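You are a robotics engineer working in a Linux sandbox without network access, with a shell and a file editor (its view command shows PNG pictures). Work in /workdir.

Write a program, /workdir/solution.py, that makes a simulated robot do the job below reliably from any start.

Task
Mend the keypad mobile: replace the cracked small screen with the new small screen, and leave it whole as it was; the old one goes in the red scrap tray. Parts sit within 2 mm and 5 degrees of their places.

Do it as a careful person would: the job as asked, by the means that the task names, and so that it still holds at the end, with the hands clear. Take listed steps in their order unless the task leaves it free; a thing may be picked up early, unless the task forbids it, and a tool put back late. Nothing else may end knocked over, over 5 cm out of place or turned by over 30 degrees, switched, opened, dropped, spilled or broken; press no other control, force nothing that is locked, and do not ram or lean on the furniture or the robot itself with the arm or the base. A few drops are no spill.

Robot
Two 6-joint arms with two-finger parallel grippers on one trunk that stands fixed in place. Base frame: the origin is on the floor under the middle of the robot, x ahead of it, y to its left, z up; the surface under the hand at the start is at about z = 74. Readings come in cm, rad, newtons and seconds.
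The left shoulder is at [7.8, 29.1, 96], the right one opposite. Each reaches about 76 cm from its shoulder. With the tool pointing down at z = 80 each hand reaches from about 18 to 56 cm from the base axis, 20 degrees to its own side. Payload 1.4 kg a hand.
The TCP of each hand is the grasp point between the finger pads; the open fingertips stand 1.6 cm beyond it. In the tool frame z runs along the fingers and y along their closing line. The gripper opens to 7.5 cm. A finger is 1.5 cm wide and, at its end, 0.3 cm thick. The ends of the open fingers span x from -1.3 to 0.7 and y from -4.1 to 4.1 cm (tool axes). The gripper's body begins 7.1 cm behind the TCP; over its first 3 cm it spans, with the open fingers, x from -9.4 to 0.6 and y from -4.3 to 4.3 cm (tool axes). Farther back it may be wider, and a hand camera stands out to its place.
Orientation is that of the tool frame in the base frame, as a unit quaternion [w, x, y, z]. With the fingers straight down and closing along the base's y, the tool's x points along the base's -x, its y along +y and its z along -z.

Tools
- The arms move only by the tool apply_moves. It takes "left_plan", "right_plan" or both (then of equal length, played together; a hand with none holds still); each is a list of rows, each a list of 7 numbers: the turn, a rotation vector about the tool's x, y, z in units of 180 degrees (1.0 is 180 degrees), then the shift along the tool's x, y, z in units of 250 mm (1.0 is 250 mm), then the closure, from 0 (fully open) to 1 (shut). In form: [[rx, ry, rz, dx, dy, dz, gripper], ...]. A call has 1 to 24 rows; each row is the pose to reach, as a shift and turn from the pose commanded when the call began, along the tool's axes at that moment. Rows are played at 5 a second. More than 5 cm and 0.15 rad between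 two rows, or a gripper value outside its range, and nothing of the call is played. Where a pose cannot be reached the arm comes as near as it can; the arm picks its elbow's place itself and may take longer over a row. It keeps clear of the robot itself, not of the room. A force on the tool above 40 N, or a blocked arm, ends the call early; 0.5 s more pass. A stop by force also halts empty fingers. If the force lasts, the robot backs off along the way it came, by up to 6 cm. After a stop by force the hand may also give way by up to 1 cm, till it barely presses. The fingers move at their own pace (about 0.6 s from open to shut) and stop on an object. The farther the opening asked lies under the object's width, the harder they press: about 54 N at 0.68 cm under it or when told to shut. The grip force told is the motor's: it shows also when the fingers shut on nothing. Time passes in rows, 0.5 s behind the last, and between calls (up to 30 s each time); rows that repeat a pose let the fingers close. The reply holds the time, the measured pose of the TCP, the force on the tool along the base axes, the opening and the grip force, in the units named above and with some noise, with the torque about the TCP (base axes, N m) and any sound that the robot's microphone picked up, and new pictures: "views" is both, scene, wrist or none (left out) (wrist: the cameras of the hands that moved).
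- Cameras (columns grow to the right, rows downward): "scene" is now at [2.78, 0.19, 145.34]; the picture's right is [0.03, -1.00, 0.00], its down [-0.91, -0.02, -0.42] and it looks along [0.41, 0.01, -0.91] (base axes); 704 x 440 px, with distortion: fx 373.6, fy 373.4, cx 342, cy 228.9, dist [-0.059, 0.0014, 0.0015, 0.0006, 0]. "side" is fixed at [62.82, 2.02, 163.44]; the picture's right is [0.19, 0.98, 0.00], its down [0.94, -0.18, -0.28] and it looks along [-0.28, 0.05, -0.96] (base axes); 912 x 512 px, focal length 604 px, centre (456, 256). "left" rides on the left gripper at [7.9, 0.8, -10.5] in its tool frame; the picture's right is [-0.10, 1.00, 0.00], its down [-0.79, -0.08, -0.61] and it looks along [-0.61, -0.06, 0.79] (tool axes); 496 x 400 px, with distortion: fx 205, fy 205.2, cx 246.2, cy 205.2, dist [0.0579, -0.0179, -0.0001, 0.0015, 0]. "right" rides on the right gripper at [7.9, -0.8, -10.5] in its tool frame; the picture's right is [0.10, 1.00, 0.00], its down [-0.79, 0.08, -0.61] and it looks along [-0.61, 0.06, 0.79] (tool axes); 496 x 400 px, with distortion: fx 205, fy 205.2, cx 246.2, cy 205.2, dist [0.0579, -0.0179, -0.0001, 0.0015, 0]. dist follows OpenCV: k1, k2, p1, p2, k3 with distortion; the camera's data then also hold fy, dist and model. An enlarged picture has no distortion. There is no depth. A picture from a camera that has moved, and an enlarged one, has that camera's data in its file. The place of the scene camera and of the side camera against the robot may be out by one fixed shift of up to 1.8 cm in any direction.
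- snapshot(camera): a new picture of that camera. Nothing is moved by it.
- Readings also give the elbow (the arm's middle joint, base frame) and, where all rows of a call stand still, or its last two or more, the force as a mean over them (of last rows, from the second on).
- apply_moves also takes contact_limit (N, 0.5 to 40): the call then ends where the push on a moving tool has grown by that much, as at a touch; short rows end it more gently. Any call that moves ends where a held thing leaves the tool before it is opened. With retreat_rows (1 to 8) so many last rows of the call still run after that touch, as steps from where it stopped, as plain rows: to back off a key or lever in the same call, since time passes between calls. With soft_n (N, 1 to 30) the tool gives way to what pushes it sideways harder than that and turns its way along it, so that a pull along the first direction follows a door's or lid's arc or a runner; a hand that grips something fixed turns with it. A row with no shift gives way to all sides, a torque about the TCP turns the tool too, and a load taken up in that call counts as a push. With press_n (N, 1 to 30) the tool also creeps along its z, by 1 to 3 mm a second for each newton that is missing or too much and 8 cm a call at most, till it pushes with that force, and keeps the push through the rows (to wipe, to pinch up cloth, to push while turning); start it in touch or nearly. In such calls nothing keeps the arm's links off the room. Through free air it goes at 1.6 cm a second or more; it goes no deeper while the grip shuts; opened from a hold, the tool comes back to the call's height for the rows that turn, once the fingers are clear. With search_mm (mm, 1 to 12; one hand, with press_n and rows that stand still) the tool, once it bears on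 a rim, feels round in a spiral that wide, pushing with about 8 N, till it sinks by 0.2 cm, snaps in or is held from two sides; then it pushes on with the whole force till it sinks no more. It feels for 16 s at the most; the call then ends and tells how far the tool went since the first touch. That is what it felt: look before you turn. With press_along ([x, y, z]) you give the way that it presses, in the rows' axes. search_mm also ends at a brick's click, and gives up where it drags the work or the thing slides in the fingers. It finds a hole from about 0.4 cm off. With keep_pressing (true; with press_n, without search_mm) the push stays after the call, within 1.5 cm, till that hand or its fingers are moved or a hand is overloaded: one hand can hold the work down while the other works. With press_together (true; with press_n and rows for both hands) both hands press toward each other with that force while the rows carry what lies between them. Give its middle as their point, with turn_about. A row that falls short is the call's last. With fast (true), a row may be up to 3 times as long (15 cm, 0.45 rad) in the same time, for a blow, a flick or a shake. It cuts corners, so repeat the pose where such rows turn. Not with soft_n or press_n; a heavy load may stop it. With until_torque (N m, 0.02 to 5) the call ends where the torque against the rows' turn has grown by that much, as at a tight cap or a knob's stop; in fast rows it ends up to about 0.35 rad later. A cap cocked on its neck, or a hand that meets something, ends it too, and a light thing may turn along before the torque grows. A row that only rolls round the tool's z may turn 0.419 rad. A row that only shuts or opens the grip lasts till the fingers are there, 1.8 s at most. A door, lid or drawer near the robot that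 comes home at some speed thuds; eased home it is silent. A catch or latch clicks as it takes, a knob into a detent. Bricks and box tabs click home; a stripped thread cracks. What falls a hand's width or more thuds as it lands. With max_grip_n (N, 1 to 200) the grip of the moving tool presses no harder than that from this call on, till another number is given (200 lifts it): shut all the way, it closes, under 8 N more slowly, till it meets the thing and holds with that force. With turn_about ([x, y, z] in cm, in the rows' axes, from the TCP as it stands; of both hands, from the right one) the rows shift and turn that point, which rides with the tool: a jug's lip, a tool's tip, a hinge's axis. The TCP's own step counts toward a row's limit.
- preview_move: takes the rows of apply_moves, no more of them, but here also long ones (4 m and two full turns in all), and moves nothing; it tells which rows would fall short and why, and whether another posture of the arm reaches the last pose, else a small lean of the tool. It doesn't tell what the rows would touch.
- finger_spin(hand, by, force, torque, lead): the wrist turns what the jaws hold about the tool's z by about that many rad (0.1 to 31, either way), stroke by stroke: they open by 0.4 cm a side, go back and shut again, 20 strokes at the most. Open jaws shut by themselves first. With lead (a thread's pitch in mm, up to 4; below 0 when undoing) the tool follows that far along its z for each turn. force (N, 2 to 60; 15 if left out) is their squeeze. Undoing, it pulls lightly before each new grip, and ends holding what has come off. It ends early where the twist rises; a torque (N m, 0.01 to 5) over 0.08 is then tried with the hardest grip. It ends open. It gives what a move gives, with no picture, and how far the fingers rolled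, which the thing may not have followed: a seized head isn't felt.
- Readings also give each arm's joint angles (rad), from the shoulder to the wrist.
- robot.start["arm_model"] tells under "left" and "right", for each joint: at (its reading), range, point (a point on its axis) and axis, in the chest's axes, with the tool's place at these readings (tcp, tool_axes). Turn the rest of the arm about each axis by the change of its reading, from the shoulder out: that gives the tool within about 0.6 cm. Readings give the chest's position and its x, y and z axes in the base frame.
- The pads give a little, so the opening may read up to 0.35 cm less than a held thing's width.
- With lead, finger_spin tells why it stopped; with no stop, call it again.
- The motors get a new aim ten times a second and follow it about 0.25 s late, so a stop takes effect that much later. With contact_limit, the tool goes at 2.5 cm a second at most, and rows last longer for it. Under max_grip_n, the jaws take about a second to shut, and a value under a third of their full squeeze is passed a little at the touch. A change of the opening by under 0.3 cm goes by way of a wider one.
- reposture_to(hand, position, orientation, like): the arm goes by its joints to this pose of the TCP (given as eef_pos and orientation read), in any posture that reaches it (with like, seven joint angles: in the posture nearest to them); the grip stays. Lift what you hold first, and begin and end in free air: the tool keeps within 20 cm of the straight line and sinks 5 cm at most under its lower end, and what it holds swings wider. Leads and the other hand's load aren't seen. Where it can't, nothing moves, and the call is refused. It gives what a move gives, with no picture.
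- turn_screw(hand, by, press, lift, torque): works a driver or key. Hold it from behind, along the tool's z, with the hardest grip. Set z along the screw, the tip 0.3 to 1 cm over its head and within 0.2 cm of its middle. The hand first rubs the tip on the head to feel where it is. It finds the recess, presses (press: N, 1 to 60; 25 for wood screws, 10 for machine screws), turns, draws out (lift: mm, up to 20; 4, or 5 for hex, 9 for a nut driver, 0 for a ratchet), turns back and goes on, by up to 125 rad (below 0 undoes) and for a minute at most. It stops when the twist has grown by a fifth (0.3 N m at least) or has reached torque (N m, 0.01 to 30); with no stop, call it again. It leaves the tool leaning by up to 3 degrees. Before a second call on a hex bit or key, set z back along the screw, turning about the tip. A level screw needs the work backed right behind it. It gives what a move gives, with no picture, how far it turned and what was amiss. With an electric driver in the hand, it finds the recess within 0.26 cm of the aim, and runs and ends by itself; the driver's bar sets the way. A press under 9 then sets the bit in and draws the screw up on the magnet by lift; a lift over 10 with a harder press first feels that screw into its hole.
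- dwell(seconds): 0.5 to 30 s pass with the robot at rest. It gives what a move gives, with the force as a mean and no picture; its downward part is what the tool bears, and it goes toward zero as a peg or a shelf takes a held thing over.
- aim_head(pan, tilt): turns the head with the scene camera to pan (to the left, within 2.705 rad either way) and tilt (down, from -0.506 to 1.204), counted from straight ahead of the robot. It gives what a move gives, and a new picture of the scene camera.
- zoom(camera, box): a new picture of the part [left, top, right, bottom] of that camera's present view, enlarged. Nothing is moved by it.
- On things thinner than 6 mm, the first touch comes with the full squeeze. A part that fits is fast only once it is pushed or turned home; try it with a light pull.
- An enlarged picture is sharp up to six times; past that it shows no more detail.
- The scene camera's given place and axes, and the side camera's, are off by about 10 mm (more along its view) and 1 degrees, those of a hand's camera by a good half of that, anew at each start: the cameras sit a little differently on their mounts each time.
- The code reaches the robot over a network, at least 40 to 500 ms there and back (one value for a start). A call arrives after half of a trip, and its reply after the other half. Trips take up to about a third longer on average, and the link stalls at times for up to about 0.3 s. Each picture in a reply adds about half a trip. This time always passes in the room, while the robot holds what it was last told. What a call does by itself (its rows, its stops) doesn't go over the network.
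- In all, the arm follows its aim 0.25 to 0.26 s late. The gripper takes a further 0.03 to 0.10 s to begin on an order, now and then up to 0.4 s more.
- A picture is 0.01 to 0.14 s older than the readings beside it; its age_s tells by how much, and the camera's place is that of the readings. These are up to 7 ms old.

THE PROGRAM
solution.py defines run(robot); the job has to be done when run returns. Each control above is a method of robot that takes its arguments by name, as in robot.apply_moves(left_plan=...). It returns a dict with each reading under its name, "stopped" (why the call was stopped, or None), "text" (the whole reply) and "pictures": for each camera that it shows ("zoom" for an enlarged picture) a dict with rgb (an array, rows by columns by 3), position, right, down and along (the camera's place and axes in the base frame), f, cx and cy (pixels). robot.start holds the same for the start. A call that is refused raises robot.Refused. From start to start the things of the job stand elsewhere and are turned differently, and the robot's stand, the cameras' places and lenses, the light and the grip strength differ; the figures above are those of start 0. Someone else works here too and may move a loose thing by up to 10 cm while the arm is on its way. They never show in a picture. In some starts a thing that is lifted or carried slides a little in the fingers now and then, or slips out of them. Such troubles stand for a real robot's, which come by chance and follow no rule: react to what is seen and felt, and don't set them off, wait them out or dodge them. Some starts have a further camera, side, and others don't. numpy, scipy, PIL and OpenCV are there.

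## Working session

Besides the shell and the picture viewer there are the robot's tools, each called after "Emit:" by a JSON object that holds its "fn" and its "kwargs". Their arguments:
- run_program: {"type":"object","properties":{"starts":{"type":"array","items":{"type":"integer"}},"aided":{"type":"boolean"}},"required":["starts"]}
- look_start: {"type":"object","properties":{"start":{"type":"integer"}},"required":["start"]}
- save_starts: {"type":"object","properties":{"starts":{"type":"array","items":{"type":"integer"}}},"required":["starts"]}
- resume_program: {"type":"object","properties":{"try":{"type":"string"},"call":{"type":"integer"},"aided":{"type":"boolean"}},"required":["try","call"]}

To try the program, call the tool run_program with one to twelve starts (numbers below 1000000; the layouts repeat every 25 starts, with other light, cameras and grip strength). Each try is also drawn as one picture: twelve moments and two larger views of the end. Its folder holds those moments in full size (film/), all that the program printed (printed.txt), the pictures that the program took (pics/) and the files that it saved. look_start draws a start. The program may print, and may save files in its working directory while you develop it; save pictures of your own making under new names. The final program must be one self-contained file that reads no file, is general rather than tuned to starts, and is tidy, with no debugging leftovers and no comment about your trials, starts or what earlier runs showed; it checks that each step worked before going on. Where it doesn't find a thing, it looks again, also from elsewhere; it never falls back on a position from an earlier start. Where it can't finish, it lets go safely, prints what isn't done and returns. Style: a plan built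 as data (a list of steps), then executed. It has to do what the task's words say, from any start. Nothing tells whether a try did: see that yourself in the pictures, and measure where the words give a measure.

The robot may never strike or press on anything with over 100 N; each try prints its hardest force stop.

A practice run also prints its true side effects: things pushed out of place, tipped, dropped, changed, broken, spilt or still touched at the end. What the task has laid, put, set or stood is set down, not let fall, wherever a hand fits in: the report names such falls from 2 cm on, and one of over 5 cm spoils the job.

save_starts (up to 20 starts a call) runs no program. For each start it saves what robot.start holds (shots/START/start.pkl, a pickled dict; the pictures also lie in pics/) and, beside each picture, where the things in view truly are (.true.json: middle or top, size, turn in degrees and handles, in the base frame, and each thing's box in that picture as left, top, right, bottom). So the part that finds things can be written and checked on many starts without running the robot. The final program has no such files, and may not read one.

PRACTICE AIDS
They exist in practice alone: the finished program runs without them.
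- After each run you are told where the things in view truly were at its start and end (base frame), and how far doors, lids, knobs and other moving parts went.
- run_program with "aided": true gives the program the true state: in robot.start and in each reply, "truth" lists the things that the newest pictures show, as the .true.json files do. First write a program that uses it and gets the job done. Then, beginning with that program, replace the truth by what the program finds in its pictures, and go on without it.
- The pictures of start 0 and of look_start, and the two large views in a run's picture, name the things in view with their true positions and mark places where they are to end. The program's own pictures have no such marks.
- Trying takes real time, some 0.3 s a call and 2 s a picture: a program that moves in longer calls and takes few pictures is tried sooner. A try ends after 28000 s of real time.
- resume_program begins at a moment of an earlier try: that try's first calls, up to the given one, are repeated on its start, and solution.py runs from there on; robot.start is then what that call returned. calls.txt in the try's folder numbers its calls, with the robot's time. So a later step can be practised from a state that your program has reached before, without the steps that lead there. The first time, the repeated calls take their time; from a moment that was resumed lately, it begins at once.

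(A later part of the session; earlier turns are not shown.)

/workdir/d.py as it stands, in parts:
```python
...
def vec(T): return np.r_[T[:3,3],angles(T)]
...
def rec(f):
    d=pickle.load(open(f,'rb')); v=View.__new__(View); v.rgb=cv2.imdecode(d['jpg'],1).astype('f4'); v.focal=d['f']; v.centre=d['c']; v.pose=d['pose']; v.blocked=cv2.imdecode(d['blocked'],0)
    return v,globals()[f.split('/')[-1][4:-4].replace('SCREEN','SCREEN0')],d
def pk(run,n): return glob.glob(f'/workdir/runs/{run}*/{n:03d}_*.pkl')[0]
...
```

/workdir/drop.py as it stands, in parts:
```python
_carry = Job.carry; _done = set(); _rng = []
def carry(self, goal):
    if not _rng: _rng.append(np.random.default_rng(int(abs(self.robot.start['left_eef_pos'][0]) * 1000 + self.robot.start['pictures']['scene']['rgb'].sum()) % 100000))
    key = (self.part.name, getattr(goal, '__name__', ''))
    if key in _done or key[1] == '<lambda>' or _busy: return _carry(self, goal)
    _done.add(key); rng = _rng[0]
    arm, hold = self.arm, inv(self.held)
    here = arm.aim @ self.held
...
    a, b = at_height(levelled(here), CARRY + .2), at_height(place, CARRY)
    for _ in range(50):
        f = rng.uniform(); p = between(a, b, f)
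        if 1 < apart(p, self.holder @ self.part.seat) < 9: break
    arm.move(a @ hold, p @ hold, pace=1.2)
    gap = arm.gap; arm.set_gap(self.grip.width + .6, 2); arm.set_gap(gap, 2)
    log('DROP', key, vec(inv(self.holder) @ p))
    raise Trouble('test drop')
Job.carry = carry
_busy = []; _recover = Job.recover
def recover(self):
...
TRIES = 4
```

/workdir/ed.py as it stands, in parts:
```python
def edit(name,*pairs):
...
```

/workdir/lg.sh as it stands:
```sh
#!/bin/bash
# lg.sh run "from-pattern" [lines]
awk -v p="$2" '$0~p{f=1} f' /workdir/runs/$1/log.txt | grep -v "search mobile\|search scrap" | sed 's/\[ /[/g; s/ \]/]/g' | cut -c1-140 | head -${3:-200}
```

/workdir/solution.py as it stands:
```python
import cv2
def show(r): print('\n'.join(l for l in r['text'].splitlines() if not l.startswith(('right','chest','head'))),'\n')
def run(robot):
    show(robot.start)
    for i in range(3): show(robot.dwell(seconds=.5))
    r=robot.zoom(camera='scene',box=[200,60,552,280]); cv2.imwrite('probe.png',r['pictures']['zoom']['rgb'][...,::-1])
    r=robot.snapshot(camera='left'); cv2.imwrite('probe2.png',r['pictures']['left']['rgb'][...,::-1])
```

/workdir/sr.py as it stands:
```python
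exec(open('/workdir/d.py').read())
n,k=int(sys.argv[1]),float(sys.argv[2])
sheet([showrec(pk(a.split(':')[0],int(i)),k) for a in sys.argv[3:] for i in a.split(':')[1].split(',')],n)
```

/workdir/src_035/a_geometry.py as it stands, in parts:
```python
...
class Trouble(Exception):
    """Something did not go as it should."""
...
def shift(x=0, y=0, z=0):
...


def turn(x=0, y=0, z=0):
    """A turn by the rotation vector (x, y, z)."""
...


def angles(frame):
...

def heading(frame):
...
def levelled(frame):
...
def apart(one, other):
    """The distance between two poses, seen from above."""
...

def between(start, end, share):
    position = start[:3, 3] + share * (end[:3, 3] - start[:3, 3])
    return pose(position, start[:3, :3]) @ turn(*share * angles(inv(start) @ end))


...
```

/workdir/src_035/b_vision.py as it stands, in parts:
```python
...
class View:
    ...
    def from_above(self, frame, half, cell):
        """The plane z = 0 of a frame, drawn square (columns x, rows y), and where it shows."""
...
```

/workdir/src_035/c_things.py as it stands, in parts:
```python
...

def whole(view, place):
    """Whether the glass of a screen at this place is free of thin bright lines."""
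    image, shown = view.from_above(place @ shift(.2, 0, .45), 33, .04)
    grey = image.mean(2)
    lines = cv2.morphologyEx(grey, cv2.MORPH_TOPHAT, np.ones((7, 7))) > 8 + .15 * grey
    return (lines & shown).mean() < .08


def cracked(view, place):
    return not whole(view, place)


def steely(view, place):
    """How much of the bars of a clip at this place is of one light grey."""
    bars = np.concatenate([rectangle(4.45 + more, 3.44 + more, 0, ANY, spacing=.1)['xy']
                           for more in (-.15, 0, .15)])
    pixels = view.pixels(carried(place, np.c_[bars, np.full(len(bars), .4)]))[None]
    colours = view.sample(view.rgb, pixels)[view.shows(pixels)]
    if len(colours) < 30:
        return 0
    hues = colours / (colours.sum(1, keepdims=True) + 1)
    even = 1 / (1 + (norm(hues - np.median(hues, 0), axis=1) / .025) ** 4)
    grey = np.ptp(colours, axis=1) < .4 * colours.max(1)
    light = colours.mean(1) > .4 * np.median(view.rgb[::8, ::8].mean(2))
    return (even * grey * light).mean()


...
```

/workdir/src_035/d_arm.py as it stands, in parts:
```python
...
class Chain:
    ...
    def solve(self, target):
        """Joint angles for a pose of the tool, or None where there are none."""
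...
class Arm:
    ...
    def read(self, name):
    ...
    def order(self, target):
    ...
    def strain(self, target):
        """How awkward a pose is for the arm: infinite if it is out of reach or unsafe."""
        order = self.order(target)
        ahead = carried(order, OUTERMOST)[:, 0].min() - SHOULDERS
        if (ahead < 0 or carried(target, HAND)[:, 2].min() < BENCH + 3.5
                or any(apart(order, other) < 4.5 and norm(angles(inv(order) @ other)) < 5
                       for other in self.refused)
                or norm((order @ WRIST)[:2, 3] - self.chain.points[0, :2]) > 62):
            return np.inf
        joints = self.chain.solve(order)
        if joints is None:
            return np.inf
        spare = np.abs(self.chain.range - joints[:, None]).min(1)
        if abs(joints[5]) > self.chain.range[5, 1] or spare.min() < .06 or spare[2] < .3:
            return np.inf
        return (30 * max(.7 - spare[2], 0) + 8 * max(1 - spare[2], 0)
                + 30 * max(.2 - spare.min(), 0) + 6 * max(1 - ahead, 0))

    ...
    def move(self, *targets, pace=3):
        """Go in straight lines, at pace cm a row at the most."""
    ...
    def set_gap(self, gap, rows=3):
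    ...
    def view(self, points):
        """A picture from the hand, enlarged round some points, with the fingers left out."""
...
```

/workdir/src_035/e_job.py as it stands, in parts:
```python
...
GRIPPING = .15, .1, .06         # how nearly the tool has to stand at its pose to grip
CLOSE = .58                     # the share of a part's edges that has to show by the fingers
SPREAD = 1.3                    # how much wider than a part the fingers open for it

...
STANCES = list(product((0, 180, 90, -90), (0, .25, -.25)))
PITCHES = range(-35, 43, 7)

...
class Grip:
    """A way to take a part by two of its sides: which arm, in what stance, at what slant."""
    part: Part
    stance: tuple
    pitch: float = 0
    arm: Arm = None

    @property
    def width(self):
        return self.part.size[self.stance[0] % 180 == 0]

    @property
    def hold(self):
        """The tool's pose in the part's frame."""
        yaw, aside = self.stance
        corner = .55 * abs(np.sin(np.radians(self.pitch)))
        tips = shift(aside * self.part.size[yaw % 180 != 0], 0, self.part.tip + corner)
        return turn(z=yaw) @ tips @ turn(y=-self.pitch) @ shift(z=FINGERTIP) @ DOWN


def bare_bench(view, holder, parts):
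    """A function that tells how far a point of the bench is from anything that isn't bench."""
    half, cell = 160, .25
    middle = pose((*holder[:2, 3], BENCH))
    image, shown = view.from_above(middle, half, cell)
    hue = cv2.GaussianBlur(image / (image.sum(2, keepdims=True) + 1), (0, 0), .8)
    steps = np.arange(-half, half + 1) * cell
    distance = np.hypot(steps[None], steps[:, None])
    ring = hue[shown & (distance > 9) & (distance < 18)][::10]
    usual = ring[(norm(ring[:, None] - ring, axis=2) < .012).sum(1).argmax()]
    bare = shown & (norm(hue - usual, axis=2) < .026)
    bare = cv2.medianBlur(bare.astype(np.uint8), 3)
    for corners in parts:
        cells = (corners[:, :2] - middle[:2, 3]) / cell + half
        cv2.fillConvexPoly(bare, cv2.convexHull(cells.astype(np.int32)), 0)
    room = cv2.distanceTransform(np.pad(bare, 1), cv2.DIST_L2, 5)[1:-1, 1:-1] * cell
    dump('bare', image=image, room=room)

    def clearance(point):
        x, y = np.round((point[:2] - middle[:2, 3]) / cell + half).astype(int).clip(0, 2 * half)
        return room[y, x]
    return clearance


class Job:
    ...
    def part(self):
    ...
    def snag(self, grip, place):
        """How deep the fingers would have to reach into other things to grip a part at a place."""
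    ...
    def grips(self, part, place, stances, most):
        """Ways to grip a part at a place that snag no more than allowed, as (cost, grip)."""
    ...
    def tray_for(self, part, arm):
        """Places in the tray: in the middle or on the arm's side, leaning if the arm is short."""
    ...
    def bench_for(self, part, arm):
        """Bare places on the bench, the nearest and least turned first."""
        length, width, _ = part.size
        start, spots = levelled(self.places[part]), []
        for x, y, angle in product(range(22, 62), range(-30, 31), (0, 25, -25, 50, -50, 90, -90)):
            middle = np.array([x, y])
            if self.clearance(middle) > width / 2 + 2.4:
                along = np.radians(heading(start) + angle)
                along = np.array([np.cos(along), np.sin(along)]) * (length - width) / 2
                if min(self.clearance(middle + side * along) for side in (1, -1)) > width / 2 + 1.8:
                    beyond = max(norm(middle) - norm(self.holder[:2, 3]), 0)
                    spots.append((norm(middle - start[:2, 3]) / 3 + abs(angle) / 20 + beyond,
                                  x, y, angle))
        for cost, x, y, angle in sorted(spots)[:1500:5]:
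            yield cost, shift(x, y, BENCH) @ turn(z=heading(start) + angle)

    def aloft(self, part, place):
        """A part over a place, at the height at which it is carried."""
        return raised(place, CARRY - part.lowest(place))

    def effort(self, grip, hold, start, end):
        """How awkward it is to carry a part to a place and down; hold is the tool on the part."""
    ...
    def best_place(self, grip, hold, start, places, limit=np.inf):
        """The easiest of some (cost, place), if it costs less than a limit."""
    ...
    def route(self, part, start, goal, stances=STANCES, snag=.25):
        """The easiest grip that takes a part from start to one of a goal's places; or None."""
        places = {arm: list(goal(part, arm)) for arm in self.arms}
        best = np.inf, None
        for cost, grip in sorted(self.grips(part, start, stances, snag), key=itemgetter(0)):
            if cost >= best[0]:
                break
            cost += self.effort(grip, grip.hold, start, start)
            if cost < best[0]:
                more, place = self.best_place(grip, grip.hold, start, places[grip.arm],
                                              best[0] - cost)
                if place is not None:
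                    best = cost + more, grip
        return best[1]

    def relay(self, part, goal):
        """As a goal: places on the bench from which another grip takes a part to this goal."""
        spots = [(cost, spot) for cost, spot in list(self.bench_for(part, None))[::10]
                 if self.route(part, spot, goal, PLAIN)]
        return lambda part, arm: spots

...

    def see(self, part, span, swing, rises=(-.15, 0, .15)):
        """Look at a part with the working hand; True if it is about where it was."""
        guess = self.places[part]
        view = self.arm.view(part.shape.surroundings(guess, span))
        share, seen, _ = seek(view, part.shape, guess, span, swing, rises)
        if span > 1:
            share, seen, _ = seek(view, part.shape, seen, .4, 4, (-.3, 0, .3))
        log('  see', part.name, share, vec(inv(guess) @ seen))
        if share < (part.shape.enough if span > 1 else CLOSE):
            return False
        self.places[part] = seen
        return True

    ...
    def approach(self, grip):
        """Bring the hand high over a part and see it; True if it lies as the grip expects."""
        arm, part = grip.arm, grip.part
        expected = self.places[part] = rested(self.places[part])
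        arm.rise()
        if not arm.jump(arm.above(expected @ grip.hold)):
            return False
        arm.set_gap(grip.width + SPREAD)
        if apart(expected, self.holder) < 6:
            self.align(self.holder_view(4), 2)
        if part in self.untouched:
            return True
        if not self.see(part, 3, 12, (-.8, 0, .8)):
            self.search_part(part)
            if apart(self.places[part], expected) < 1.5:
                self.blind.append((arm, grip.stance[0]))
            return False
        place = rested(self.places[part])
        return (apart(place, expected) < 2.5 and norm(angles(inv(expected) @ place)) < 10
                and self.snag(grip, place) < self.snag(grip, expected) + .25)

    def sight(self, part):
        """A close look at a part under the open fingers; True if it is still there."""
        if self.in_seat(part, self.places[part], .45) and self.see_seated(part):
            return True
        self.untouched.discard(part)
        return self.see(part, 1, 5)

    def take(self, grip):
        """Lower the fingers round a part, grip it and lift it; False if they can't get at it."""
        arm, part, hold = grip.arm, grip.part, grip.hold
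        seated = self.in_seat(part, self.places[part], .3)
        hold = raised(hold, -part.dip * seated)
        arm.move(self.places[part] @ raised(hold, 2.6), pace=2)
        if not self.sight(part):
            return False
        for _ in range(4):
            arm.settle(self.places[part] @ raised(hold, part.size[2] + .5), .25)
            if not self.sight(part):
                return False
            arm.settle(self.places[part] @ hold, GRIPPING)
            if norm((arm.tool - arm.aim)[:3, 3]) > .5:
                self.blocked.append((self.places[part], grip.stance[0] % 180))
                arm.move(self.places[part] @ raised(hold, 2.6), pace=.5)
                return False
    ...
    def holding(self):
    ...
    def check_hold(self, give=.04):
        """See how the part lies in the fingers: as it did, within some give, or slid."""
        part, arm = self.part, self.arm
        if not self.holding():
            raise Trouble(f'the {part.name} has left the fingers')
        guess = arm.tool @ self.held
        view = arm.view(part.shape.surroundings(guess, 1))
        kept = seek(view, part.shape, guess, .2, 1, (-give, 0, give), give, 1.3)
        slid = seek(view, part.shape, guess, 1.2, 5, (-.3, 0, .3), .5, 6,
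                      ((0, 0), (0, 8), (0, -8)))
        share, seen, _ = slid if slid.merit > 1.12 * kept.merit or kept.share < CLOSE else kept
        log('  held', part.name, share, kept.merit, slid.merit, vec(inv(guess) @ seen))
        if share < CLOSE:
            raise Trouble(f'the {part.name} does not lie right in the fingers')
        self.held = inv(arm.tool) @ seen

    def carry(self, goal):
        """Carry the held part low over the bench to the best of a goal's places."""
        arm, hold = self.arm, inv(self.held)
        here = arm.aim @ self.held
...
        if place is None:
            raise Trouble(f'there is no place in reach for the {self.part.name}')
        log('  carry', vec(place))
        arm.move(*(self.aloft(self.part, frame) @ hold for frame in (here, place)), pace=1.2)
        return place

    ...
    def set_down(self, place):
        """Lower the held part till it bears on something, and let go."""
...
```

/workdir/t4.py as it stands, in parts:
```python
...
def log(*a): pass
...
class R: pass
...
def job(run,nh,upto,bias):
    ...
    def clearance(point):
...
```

```bash
cd /workdir && cat > /tmp/e5.py <<'EOF'
exec(open('/workdir/ed.py').read())
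edit('d_arm.py',"spare[2] < .3:","spare[2] < .55:")
edit('e_job.py',
"""            if apart(self.places[part], expected) < 1.5:
                self.blind""","""            if alike(self.places[part], expected, 1.5, 6):
                self.blind""",
"""        return (apart(place, expected) < 2.5 and norm(angles(inv(expected) @ place)) < 10
                and""","""        return (alike(place, expected, 2.5, 10)
                and""",
('        start, spots = levelled(self.places[part]), []', '    def aloft('),
'''        start = levelled(self.places[part])
        for angle in (0, 25, -25, 50, -50, 90, -90):
            spin = turn(z=heading(start) + angle)
            along = spin[:2, 0] * (length - width) / 2
            for middle in np.array(list(product(range(22, 62), range(-30, 31)))):
                if all(self.clearance(middle + side * along) > width / 2 + 2.4 - .6 * abs(side)
                       for side in (0, 1, -1)):
                    beyond = max(norm(middle) - norm(self.holder[:2, 3]), 0)
                    yield (norm(middle - start[:2, 3]) / 3 + abs(angle) / 20 + beyond,
                           shift(*middle, BENCH) @ spin)

''',
"{arm: list(goal(part, arm)) for arm in self.arms}","{arm: some(goal(part, arm), 400) for arm in self.arms}",
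"list(self.bench_for(part, None))[::10]","some(self.bench_for(part, None), 40)",
"""def bare_bench(""",'''def some(places, count):
    """An even pick from many (cost, place), beginning with the cheapest."""
    places = sorted(places, key=itemgetter(0))
    return places[::1 + len(places) // count]


def bare_bench(''',
('        arm, hold = self.arm, inv(self.held)\n        here', "        log('  carry'"),
"""        arm, part, hold = self.arm, self.part, inv(self.held)
        here = arm.aim @ self.held
        _, place = self.best_place(self.grip, hold, here, goal(part, arm))
        if place is None:
            self.set_down(self.places[part])
            raise Trouble(f'there is no place in reach for the {part.name}')
""",
"self.aloft(self.part, frame)","self.aloft(part, frame)")
edit('a_geometry.py',
"""def between(""",'''def alike(one, other, distance, angle):
    return apart(one, other) < distance and norm(angles(inv(one) @ other)) < angle


def between(''')
edit('d_arm.py',
"""                or any(apart(order, other) < 4.5 and norm(angles(inv(order) @ other)) < 5
                       for other in self.refused)
""","""                or any(alike(order, other, 4.5, 5) for other in self.refused)
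""")
EOF
python3 /tmp/e5.py; cat > t5.py <<'EOF'
from t4 import *
import t4
def show(j,P,part=OLD_SCREEN):
    j.places={part:P}
    n=0
    for c,g in sorted(j.grips(part,P,STANCES,np.inf),key=itemgetter(0)):
        e=j.effort(g,g.hold,P,P)
        if e<np.inf and n<6: n+=1; print(round(c),g.arm.side,g.stance,g.pitch,'snag',round(j.snag(g,P),2),round(e,1),j.best_place(g,g.hold,P,list(j.tray_for(part,g.arm)))[0], g.arm.chain.solve(g.arm.order(P@g.hold)).round(2))
    t=time.time(); g=j.route(part,P,j.tray_for); print('route',g and (g.arm.side,g.stance,g.pitch),time.time()-t)
for PIT in (range(-35,43,7),range(-56,57,7)):
  t4.PITCHES=PIT
  j=job('036_start430',100,104,[([-3.08,.29,.34],[-2.62,-3.59,-.52]),([0,0,0],[0,0,0])]); P=rec(pk('036_start430',103))[2]['r'][1]; print(vec(inv(j.holder)@P)); show(j,P)
  j=job('029_start418',60,62,[([1.35,2.31,.03],[-.2,1.04,3.08]),([1.35,2.31,.03],[0,0,0])]); P=rec(pk('029_start418',59))[2]['r'][1]; print(vec(inv(j.holder)@P)); show(j,P)
EOF
python3 t5.py
```

```text
[ 3.236 -6.746  0.362 19.456 -0.085  1.618]
254 right (0, -0.25) 28 snag 2.23 6.6 1.7981939211332385 [ 0.47  1.28  0.72  0.74  1.12 -0.17]
route None 1.5680139064788818
[ 2.085 -6.43   0.5   19.578  0.145  0.035]
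49 left (-90, 0) 42 snag 0.0 1.8 3.1817334028927102 [ 0.5   1.16  0.9   0.7   1.46 -0.31]
51 left (-90, 0.25) 42 snag 0.07 3.6 4.697056109005793 [ 0.5   1.21  0.81  0.74  1.46 -0.3 ]
51 left (-90, -0.25) 42 snag 0.0 1.1 2.422899873163496 [ 0.5   1.11  0.98  0.66  1.45 -0.31]
254 right (0, -0.25) 28 snag 2.23 5.7 2.111803703681006 [ 0.45  1.27  0.74  0.75  1.12 -0.17]
route ('left', (-90, 0), 42) 2.160693883895874
[ 3.236 -6.746  0.362 19.456 -0.085  1.618]
54 left (-90, 0) 49 snag 0.0 1.1 9.493335677230487 [ 0.45  1.14  0.97  0.61  1.45 -0.26]
56 left (-90, -0.25) 49 snag 0.0 0.4 5.860343230643337 [ 0.45  1.1   1.05  0.57  1.44 -0.27]
60 left (-90, -0.25) 56 snag 0.0 0 7.543865430820771 [ 0.44  1.    1.3   0.31  1.41 -0.26]
165 left (-90, 0.25) 49 snag 1.2 1.8 inf [ 0.46  1.19  0.89  0.64  1.45 -0.26]
254 right (0, -0.25) 28 snag 2.23 6.6 1.7981939211332385 [ 0.47  1.28  0.72  0.74  1.12 -0.17]
route ('left', (-90, -0.25), 49) 2.8076865673065186
[ 2.085 -6.43   0.5   19.578  0.145  0.035]
49 left (-90, 0) 42 snag 0.0 1.8 3.1817334028927102 [ 0.5   1.16  0.9   0.7   1.46 -0.31]
51 left (-90, 0.25) 42 snag 0.07 3.6 4.697056109005793 [ 0.5   1.21  0.81  0.74  1.46 -0.3 ]
51 left (-90, -0.25) 42 snag 0.0 1.1 2.422899873163496 [ 0.5   1.11  0.98  0.66  1.45 -0.31]
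54 left (-90, 0) 49 snag 0.0 0 4.81127245772605 [ 0.49  1.02  1.2   0.42  1.41 -0.3 ]
56 left (-90, 0.25) 49 snag 0.0 0 5.6787418377290795 [ 0.49  1.06  1.13  0.44  1.42 -0.3 ]
56 left (-90, -0.25) 49 snag 0.0 0 3.995120038249338 [ 0.48  0.99  1.26  0.4   1.41 -0.31]
route ('left', (-90, 0), 42) 2.5691375732421875
```

```bash
cd /workdir && cat > /tmp/e6.py <<'EOF'
exec(open('/workdir/ed.py').read())
edit('e_job.py',
"PITCHES = range(-35, 43, 7)","PITCHES = range(-35, 50, 7)",
"CLOSE = .58                     # the share of a part's edges that has to show by the fingers\n","",
"""    @property
    def hold(self):""",'''    @property
    def enough(self):
        """The share of the part's edges that has to show by the fingers; less at a low angle."""
        return .58 if self.pitch < 30 else .3

    @property
    def hold(self):''',
"def see(self, part, span, swing, rises=(-.15, 0, .15)):","def see(self, part, span, swing, rises, enough=None):",
"if share < (part.shape.enough if span > 1 else CLOSE):","if share < (enough or part.shape.enough):",
"""    def sight(self, part):
        \"\"\"A close look at a part under the open fingers; True if it is still there.\"\"\"
""","""    def sight(self, grip):
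        \"\"\"A close look at a part under the open fingers; True if it is still there.\"\"\"
        part = grip.part
""",
"return self.see(part, 1, 5)","return self.see(part, 1, 5, (-.15, 0, .15), grip.enough)",
"""        if not self.sight(part):
            return False
        for""","""        if not self.sight(grip):
            return False
        for""",
"""            if not self.sight(part):""","""            if not self.sight(grip):""",
"        part, arm = self.part, self.arm\n        if not self.holding():","        part, arm, enough = self.part, self.arm, self.grip.enough\n        if not self.holding():",
"kept.share < CLOSE","kept.share < enough",
"if share < CLOSE:","if share < enough:")
EOF
python3 /tmp/e6.py; cat > gap.py <<'EOF'
_carry = Job.carry; _done = set()
def carry(self, goal):
    if self.part is not OLD_SCREEN or _done: return _carry(self, goal)
    _done.add(1); rng = np.random.default_rng(int(self.robot.start['pictures']['scene']['rgb'].sum()) % 100000)
    arm, hold = self.arm, inv(self.held)
    here = arm.aim @ self.held
    _, place = self.best_place(self.grip, hold, here, goal(self.part, arm))
    a, b = self.aloft(self.part, here), self.aloft(self.part, place)
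    want = rng.uniform(-7, -3)
    p = min((between(a, b, f) for f in np.linspace(0, 1, 50)), key=lambda p: abs((inv(self.holder) @ p)[1, 3] - want))
    arm.move(a @ hold, p @ hold, pace=1.2)
    gap = arm.gap; arm.set_gap(self.grip.width + .6, 2); arm.set_gap(gap, 2)
    log('DROP', vec(inv(self.holder) @ p))
    raise Trouble('test drop')
Job.carry = carry
TRIES = 4
PLAN = PLAN[:6]
EOF
sed -i 's/a, b = at_height(levelled(here), CARRY + .2), at_height(place, CARRY)/a, b = self.aloft(self.part, here), self.aloft(self.part, place)/' drop.py; python3 make.py dev gap.py
```

```text
(no output)
```

Emit:
{"fn": "run_program", "kwargs": {"starts": [430,451,443,453]}}

```text
start 430: the program ran to its end; ended at 1858 s after 598 calls; force stops 0; side effects: none; picture: runs/038_start430/film.png
truly, at the start (base frame, cm): keypad middle [47.2, 4.0, 76.2], turned -45.0 degrees; new small screen middle [33.1, 8.6, 75.2], turned -39.0 degrees; front cover middle [49.0, 5.9, 76.0], turned -45.0 degrees; cracked small screen middle [50.8, 7.7, 76.0], turned -45.0 degrees; scrap top [58.2, -3.3, 74.4], turned -45.0 degrees; charging port board middle [29.9, 24.2, 75.2], turned -48.0 degrees; earpiece middle [26.2, 20.6, 75.2], turned -42.0 degrees; fingerprint sensor plate middle [33.6, 27.9, 75.0], turned -47.0 degrees; parts mat middle [27.1, 27.1, 74.5], turned -45.0 degrees; vibration motor middle [22.7, 17.0, 75.2], turned -48.0 degrees; small main board middle [37.4, 31.7, 75.2], turned -43.0 degrees; parts mat middle [38.6, 15.5, 74.5], turned -39.0 degrees; twin camera middle [25.3, 31.2, 75.3], turned -49.0 degrees; loudspeaker middle [21.3, 27.2, 75.2], turned -42.0 degrees; compact battery middle [30.5, 36.4, 75.3], turned -47.0 degrees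; slotted speaker mesh middle [17.3, 23.3, 75.1], turned -45.0 degrees
truly, at the end (base frame, cm): keypad middle [47.2, 4.0, 76.2], turned -45.0 degrees; new small screen middle [33.1, 8.6, 75.2], turned -39.0 degrees; screen clip middle [30.5, -0.9, 74.2], turned -45.0 degrees; front cover middle [37.7, -3.6, 74.5], turned -45.0 degrees; cracked small screen middle [54.6, 2.0, 74.7], turned -45.0 degrees; scrap top [58.2, -3.4, 74.4], turned -45.0 degrees; compact battery middle [30.5, 36.4, 75.3], turned -47.0 degrees; twin camera middle [25.3, 31.2, 75.3], turned -49.0 degrees; fingerprint sensor plate middle [33.6, 27.9, 75.0], turned -47.0 degrees; small main board middle [37.4, 31.7, 75.2], turned -43.0 degrees; parts mat middle [27.1, 27.1, 74.5], turned -45.0 degrees; charging port board middle [29.9, 24.2, 75.2], turned -48.0 degrees; loudspeaker middle [21.3, 27.2, 75.2], turned -42.0 degrees; earpiece middle [26.2, 20.6, 75.2], turned -42.0 degrees; slotted speaker mesh middle [17.3, 23.3, 75.1], turned -45.0 degrees; vibration motor middle [22.7, 17.0, 75.2], turned -48.0 degrees
Trouble: test drop
Trouble: the cracked screen does not stay put
Trouble: the cracked screen does not stay put
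Trouble: the cracked screen does not stay put
Not done: put the cracked screen in the scrap tray

start 451: the program ran to its end; ended at 518 s after 208 calls; force stops 0; side effects: none; picture: runs/038_start451/film.png
truly, at the start (base frame, cm): keypad middle [47.2, 4.0, 76.2], turned -45.0 degrees; new small screen middle [31.4, 8.8, 75.2], turned -52.0 degrees; front cover middle [49.0, 5.9, 76.0], turned -45.0 degrees; cracked small screen middle [50.8, 7.7, 76.0], turned -45.0 degrees; scrap top [58.2, -3.3, 74.4], turned -45.0 degrees; earpiece middle [26.2, 20.6, 75.2], turned -42.0 degrees; vibration motor middle [22.7, 17.0, 75.2], turned -48.0 degrees; parts mat middle [38.3, 14.2, 74.5], turned -52.0 degrees; charging port board middle [29.9, 24.2, 75.2], turned -48.0 degrees; fingerprint sensor plate middle [33.6, 27.9, 75.0], turned -47.0 degrees; parts mat middle [27.1, 27.1, 74.5], turned -45.0 degrees; slotted speaker mesh middle [17.3, 23.3, 75.1], turned -45.0 degrees; loudspeaker middle [21.3, 27.2, 75.2], turned -42.0 degrees; twin camera middle [25.3, 31.2, 75.3], turned -49.0 degrees; small main board middle [37.4, 31.7, 75.2], turned -43.0 degrees; compact battery middle [30.5, 36.4, 75.3], turned -47.0 degrees
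truly, at the end (base frame, cm): keypad middle [47.1, 4.0, 76.2], turned -45.0 degrees; new small screen middle [31.4, 8.8, 75.2], turned -52.0 degrees; screen clip middle [47.0, 29.0, 74.2], turned -45.0 degrees; front cover middle [38.1, -3.6, 74.5], turned -45.0 degrees; cracked small screen middle [58.5, -3.5, 74.6], turned -45.0 degrees; scrap top [58.2, -3.4, 74.4], turned -45.0 degrees; compact battery middle [30.5, 36.4, 75.3], turned -47.0 degrees; twin camera middle [25.3, 31.2, 75.3], turned -49.0 degrees; fingerprint sensor plate middle [33.6, 27.9, 75.0], turned -47.0 degrees; small main board middle [37.4, 31.7, 75.2], turned -43.0 degrees; charging port board middle [29.9, 24.2, 75.2], turned -48.0 degrees; parts mat middle [27.1, 27.1, 74.5], turned -45.0 degrees; loudspeaker middle [21.3, 27.2, 75.2], turned -42.0 degrees; earpiece middle [26.2, 20.6, 75.2], turned -42.0 degrees; slotted speaker mesh middle [17.3, 23.3, 75.1], turned -45.0 degrees; vibration motor middle [22.7, 17.0, 75.2], turned -48.0 degrees
Trouble: test drop
Trouble: the cracked screen does not lie right in the fingers
Trouble: there is no place in reach for the cracked screen

start 443: the program ran to its end; ended at 516 s after 212 calls; force stops 0; side effects: none; picture: runs/038_start443/film.png
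truly, at the start (base frame, cm): keypad middle [47.2, 4.0, 76.2], turned -45.0 degrees; new small screen middle [31.6, 8.2, 75.2], turned -43.0 degrees; front cover middle [49.0, 5.9, 76.0], turned -45.0 degrees; cracked small screen middle [50.8, 7.7, 76.0], turned -45.0 degrees; scrap top [58.2, -3.3, 74.4], turned -45.0 degrees; charging port board middle [29.9, 24.2, 75.2], turned -48.0 degrees; earpiece middle [26.2, 20.6, 75.2], turned -42.0 degrees; fingerprint sensor plate middle [33.6, 27.9, 75.0], turned -47.0 degrees; parts mat middle [37.6, 14.6, 74.5], turned -43.0 degrees; parts mat middle [27.1, 27.1, 74.5], turned -45.0 degrees; vibration motor middle [22.7, 17.0, 75.2], turned -48.0 degrees; small main board middle [37.4, 31.7, 75.2], turned -43.0 degrees; twin camera middle [25.3, 31.2, 75.3], turned -49.0 degrees; loudspeaker middle [21.3, 27.2, 75.2], turned -42.0 degrees; compact battery middle [30.5, 36.4, 75.3], turned -47.0 degrees; slotted speaker mesh middle [17.3, 23.3, 75.1], turned -45.0 degrees
truly, at the end (base frame, cm): keypad middle [47.2, 4.0, 76.2], turned -45.0 degrees; new small screen middle [31.6, 8.2, 75.2], turned -43.0 degrees; screen clip middle [45.0, -6.6, 74.2], turned -20.0 degrees; front cover middle [38.0, -2.8, 74.5], turned -45.0 degrees; cracked small screen middle [58.3, -3.8, 74.6], turned -45.0 degrees; scrap top [58.2, -3.3, 74.4], turned -45.0 degrees; compact battery middle [30.5, 36.4, 75.3], turned -47.0 degrees; twin camera middle [25.3, 31.2, 75.3], turned -49.0 degrees; fingerprint sensor plate middle [33.6, 27.9, 75.0], turned -47.0 degrees; small main board middle [37.4, 31.7, 75.2], turned -43.0 degrees; charging port board middle [29.9, 24.2, 75.2], turned -48.0 degrees; parts mat middle [27.1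, 27.1, 74.5], turned -45.0 degrees; loudspeaker middle [21.3, 27.2, 75.2], turned -42.0 degrees; earpiece middle [26.2, 20.6, 75.2], turned -42.0 degrees; slotted speaker mesh middle [17.3, 23.3, 75.1], turned -45.0 degrees; vibration motor middle [22.7, 17.0, 75.2], turned -48.0 degrees
Trouble: test drop
Trouble: the cracked screen does not lie right in the fingers
Trouble: there is no place in reach for the cracked screen

start 453: the program ran to its end; ended at 1522 s after 465 calls; force stops 0; side effects: none; picture: runs/038_start453/film.png
truly, at the start (base frame, cm): keypad middle [43.6, 0.5, 76.2], turned -45.0 degrees; new small screen middle [29.5, 3.9, 75.2], turned -44.0 degrees; front cover middle [45.5, 2.3, 76.0], turned -45.0 degrees; cracked small screen middle [47.3, 4.2, 76.0], turned -45.0 degrees; scrap top [54.7, -6.9, 74.4], turned -45.0 degrees; fingerprint sensor plate middle [30.1, 24.4, 75.0], turned -47.0 degrees; charging port board middle [26.4, 20.7, 75.2], turned -48.0 degrees; parts mat middle [35.6, 10.2, 74.5], turned -44.0 degrees; small main board middle [33.9, 28.2, 75.2], turned -43.0 degrees; earpiece middle [22.7, 17.0, 75.2], turned -42.0 degrees; parts mat middle [23.6, 23.5, 74.5], turned -45.0 degrees; twin camera middle [21.7, 27.6, 75.3], turned -49.0 degrees; vibration motor middle [19.2, 13.5, 75.2], turned -48.0 degrees; compact battery middle [26.9, 32.9, 75.3], turned -47.0 degrees; loudspeaker middle [17.8, 23.7, 75.2], turned -42.0 degrees; leaflet middle [68.0, 12.3, 87.3], turned -44.0 degrees
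truly, at the end (base frame, cm): keypad middle [43.6, 0.5, 76.2], turned -45.0 degrees; new small screen middle [29.5, 3.9, 75.2], turned -44.0 degrees; screen clip middle [43.8, 25.5, 74.2], turned -45.0 degrees; front cover middle [35.5, -8.1, 74.5], turned -45.0 degrees; cracked small screen middle [51.7, -1.0, 75.0], turned 135.0 degrees; scrap top [54.7, -6.9, 74.4], turned -45.0 degrees; compact battery middle [26.9, 32.9, 75.3], turned -47.0 degrees; twin camera middle [21.7, 27.6, 75.3], turned -49.0 degrees; small main board middle [33.9, 28.2, 75.2], turned -43.0 degrees; fingerprint sensor plate middle [30.1, 24.4, 75.0], turned -47.0 degrees; parts mat middle [23.6, 23.5, 74.5], turned -45.0 degrees; leaflet middle [33.0, 57.0, 87.3], turned -45.0 degrees; charging port board middle [26.4, 20.7, 75.2], turned -48.0 degrees; loudspeaker middle [17.8, 23.7, 75.2], turned -42.0 degrees; earpiece middle [22.7, 17.0, 75.2], turned -42.0 degrees; vibration motor middle [19.2, 13.5, 75.2], turned -48.0 degrees
Trouble: test drop
Trouble: the cracked screen was not found
Trouble: the cracked screen was not found
Trouble: the cracked screen was not found
Not done: put the cracked screen in the scrap tray
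```

```bash
cd /workdir; ./lg.sh 038_start451 "DROP" 70 | grep -v "^rest"; echo; ./lg.sh 038_start430 "DROP" 40 | grep -v "^rest"
```

```text
DROP [1.62 -3.53 4.43 -5.7 -1.36 -0.08]
TROUBLE test drop
grip cracked screen left (180, 0) -7 True
mount [0.27 0.16 -0.44 0.08 -0.22 -0.22] 0.93
#50 #51 align 0.94 [0.38 0.05 -0.06 -0.51 -0.34 0.32]
bias [-1.65 0.44 -0.07] [0.95 1.03 0.78]
grip cracked screen left (180, 0) 0 True
#52 #53 align 0.84 [-0.31 -0.04 0.05 0.11 0.21 0.03]
#54 #55 see cracked screen 0.65 [0.92 -2.7 -0.42 12.13 -4.37 2.25]
#56 search cracked screen False 1 0.31 [53.43 3.52 74.12 0.16 0.6 53.95]
#57 search cracked screen False 7 0.96 [53.43 3.66 74.43 18.52 7.62 44.95]
#58 search cracked screen False 1 0.96 [53.45 3.65 74.45 18.38 7.57 44.98]
grip cracked screen left (-90, 0) 42 True
#59 #60 see cracked screen 0.74 [0.3 -0.15 0.13 -0.28 -0.09 -0.]
#61 see cracked screen 0.96 [-0.18 -0. 0.04 -0.52 -0.14 0.23]
settle [-0.11 0.03 -0.27]
#62 see cracked screen 0.67 [-0.01 -0.01 0.05 0.41 0.19 -0.16]
settle [-0.02 0.03 -0.11]
settle [0. -0.04 0.03]
shut -0.08 18.1 [0.03 0.04 0.] [-0.05 -0.02 -0.02]
lift 2.2 1.64 [0.8, -1.1, -0.9] 4.32
#63 #64 held cracked screen 0.64 0.52 0.52 [-0.02 0.02 -0.02 0.16 -0.08 -0.05]
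carry [56.32 -2.66 74.72 5.94 4.05 45.39]
#65 tray 0.93 [-0.07 -0.26 0.16 -0.08 -0.08 -0.23]
carry [56.46 -2.9 74.88 5.95 4.04 45.39]
#66 #67 held cracked screen 0.16 0.02 0.02 [0.03 -0.02 0.08 -0.12 -0.26 0.02]
TROUBLE the cracked screen does not lie right in the fingers
touch -0.9 [1.42 1.43 1.37 1.18 0.81 0.72 0.2 0.07 -0.11 -0.07] [-0.2, 0.0, 0.2]
TROUBLE there is no place in reach for the cracked screen
grip cracked screen right (0, 0) 28 True
mount [0.47 -0.66 -0.06 -0.37 0.23 -0.2] 0.91
#73 #74 align 0.9 [-0.28 -0.35 -0.26 1.75 0.87 -2.02]
bias [-2.56 1.09 0.12] [-0.61 -1.85 2.02]
grip cracked screen right (0, 0) 35 True
#75 #76 see cracked screen 0.98 [0.06 0.94 -0.1 0.55 -0.31 0.51]

DROP [1.56 -5.03 4.59 -10.81 -2.17 -0.07]
TROUBLE test drop
grip cracked screen left (-90, 0) 28 True
mount [-0.69 -1.02 -0.06 -0.02 0.16 -0.43] 0.98
#53 #54 align 0.88 [-0.02 -0.08 0.04 -0.21 0.53 0.08]
bias [-3.2 0.41 0.31] [-2.95 -3.5 -0.35]
grip cracked screen left (-90, 0) 28 True
#55 #56 align 0.91 [-0.43 -0.17 -0.22 0.25 0.49 0.37]
#57 #58 see cracked screen 0.51 [-0.41 -1.16 -0.56 3.22 -2.72 2.54]
#59 search cracked screen False 1 0.47 [49.81 8.37 74.75 -0.04 0.11 -44.65]
#60 search cracked screen False 1 0.41 [49.93 8.34 74.58 -0.48 -0.88 -44.62]
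#61 search cracked screen False 7 0.57 [52.82 2.36 74.51 18.02 7.51 45.]
#62 search cracked screen False 1 0.74 [52.86 2.35 74.53 17.54 7.39 45.11]
#63 search cracked screen True 7 0.99 [52.45 2.33 74.99 17.62 8.06 44.83]
#64 search cracked screen True 1 0.99 [52.47 2.34 74.93 17.63 8.02 44.83]
grip cracked screen left (-90, -0.25) 42 True
#65 #66 see cracked screen 0.68 [0.69 -0.22 -0.29 -0.2 -0.68 0.54]
#67 search cracked screen False 1 0.55 [49.45 7.27 73.91 0.3 0.66 -44.08]
#68 search cracked screen False 1 0.29 [49.48 7.93 74.18 0.27 -0.11 45.64]
#69 search cracked screen False 7 0.61 [52.97 2.75 74.59 17.98 7.5 45.3]
#70 search cracked screen False 1 0.73 [52.99 2.73 74.57 17.68 7.32 45.35]
#71 search cracked screen True 7 0.98 [52.39 2.33 75.07 17.62 8.17 44.77]
#72 search cracked screen True 1 0.99 [52.45 2.34 74.95 17.64 8.04 44.83]
grip cracked screen left (-90, -0.25) 42 True
#73 #74 see cracked screen 0.67 [0.7 -0.23 -0.31 -0.23 -0.69 0.7]
```

```bash
cd /workdir && ./lg.sh 038_start443 "DROP" 60 | grep -v "^rest"; echo; ./lg.sh 038_start453 "DROP" 16 | grep -v "^rest"
```

```text
DROP [1.85 -3.03 4.4 -5.1 -1.32 -0.16]
TROUBLE test drop
grip cracked screen left (180, 0) 0 True
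mount [0.2 0.21 -0.69 -0.66 0.12 0.17] 0.96
#52 #53 align 0.95 [0.69 -0.08 -0.05 -0.05 -0.07 0.05]
bias [-1.8 0.24 -0.] [-0.14 1.14 0.79]
grip cracked screen left (180, 0) 0 True
#54 #55 align 0.85 [-0.3 -0.39 0.08 0.01 -0.22 -0.21]
#56 #57 see cracked screen 0.21 [-0.08 -3.11 -0.98 2.9 0.47 9.49]
#58 search cracked screen False 1 0.29 [52.56 2.26 74.2 0.08 0.66 52.83]
#59 search cracked screen False 7 0.95 [52.48 2.43 74.49 19.03 7.85 42.88]
#60 search cracked screen False 1 0.94 [52.48 2.45 74.5 19.08 7.93 42.83]
grip cracked screen left (-90, 0) 42 True
#61 #62 see cracked screen 0.87 [0.66 0.07 0.14 -0.13 -0.55 0.8]
#63 see cracked screen 0.95 [-0.07 0.05 -0.02 -0.09 0.03 0.1]
settle [-0.01 0.03 0.01]
#64 see cracked screen 0.91 [-0.02 -0.01 0.03 -0.07 -0.14 -0.13]
settle [0.02 -0.03 0.08]
shut -0.12 25.7 [-0.03 0.01 -0.03] [0.04 -0.01 0.04]
lift 2.2 1.75 [0.7, -0.4, -0.9] 4.28
#65 #66 held cracked screen 0.62 0.5 0.52 [0. -0.05 0.06 -0.2 0.08 -0.1]
carry [55.64 -3.67 74.72 5.95 4. 43.79]
#67 tray 0.88 [-0.65 0.13 0.27 0.48 0.7 0.84]
carry [56.2 -3.32 74.98 5.91 4.06 43.79]
#68 #69 held cracked screen 0.16 0.02 0.02 [0.01 -0.03 0.04 -0.25 -0.19 0.27]
TROUBLE the cracked screen does not lie right in the fingers
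touch -0.9 [1.3 1.11 1.07 1.05 0.75 0.66 0.37 0.05 0.02 -0.05] [-0.2, 0.1, 0.8]
TROUBLE there is no place in reach for the cracked screen
grip cracked screen right (0, 0) 28 True
mount [-0.3 -0.31 0.26 -0.52 0.43 -0.13] 0.99
#75 #76 align 0.94 [1.93 1.92 1.46 1.05 -5.76 2.2]
bias [-0.42 -0.26 -1.1] [-4.7 3.48 -2.2]
grip cracked screen right (0, 0) 28 True
#77 #78 see cracked screen 1.0 [0.02 -1.24 -0.39 -1.34 -0.06 -0.7]

DROP [1.44 -5.25 4.54 -8.46 0.79 10.05]
TROUBLE test drop
grip cracked screen right (90, 0) -7 False
mount [0.04 0.34 0.07 -0.41 1.17 0.38] 0.9
#51 #52 align 0.95 [-0.99 -0.72 -0.37 1.14 1.62 2.61]
bias [1.67 -0.98 0.24] [0.34 -1.95 -2.61]
grip cracked screen right (90, 0) -7 False
#53 #54 align 0.64 [-0.39 0.87 -0.06 1.21 0.56 -0.45]
#55 #56 see cracked screen 0.04 [-2.1 2.12 1.3 6.14 1.9 -9.3]
#57 search cracked screen False 1 0.12 [47.56 -0.35 75.26 0.26 0.07 -136.37]
#58 search cracked screen False 7 0.41 [50.38 1.95 76.91 0.5 5.89 -135.4]
```

```bash
cd /workdir && ./lg.sh 038_start453 "DROP" 60 | grep "False 7" | head -5; python3 sr.py 3 1.1 038_start453:55,58,59 038_start451:63,66 038_start430:66
```

```text
#58 search cracked screen False 7 0.41 [50.38 1.95 76.91 0.5 5.89 -135.4]
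#80 search cracked screen False 7 0.55 [47.44 -1.48 75.7 16.68 -7.45 -137.68]
#82 search cracked screen False 7 0.38 [45.96 -0.62 75.33 14.64 15.27 -132.2]
#84 search cracked screen False 7 0.35 [48.28 2.53 77.64 3.01 4.72 45.27]
#85 search cracked screen False 7 0.32 [48.04 3.1 77.33 -6.04 -4.89 44.98]
```

View /workdir/v/a.png

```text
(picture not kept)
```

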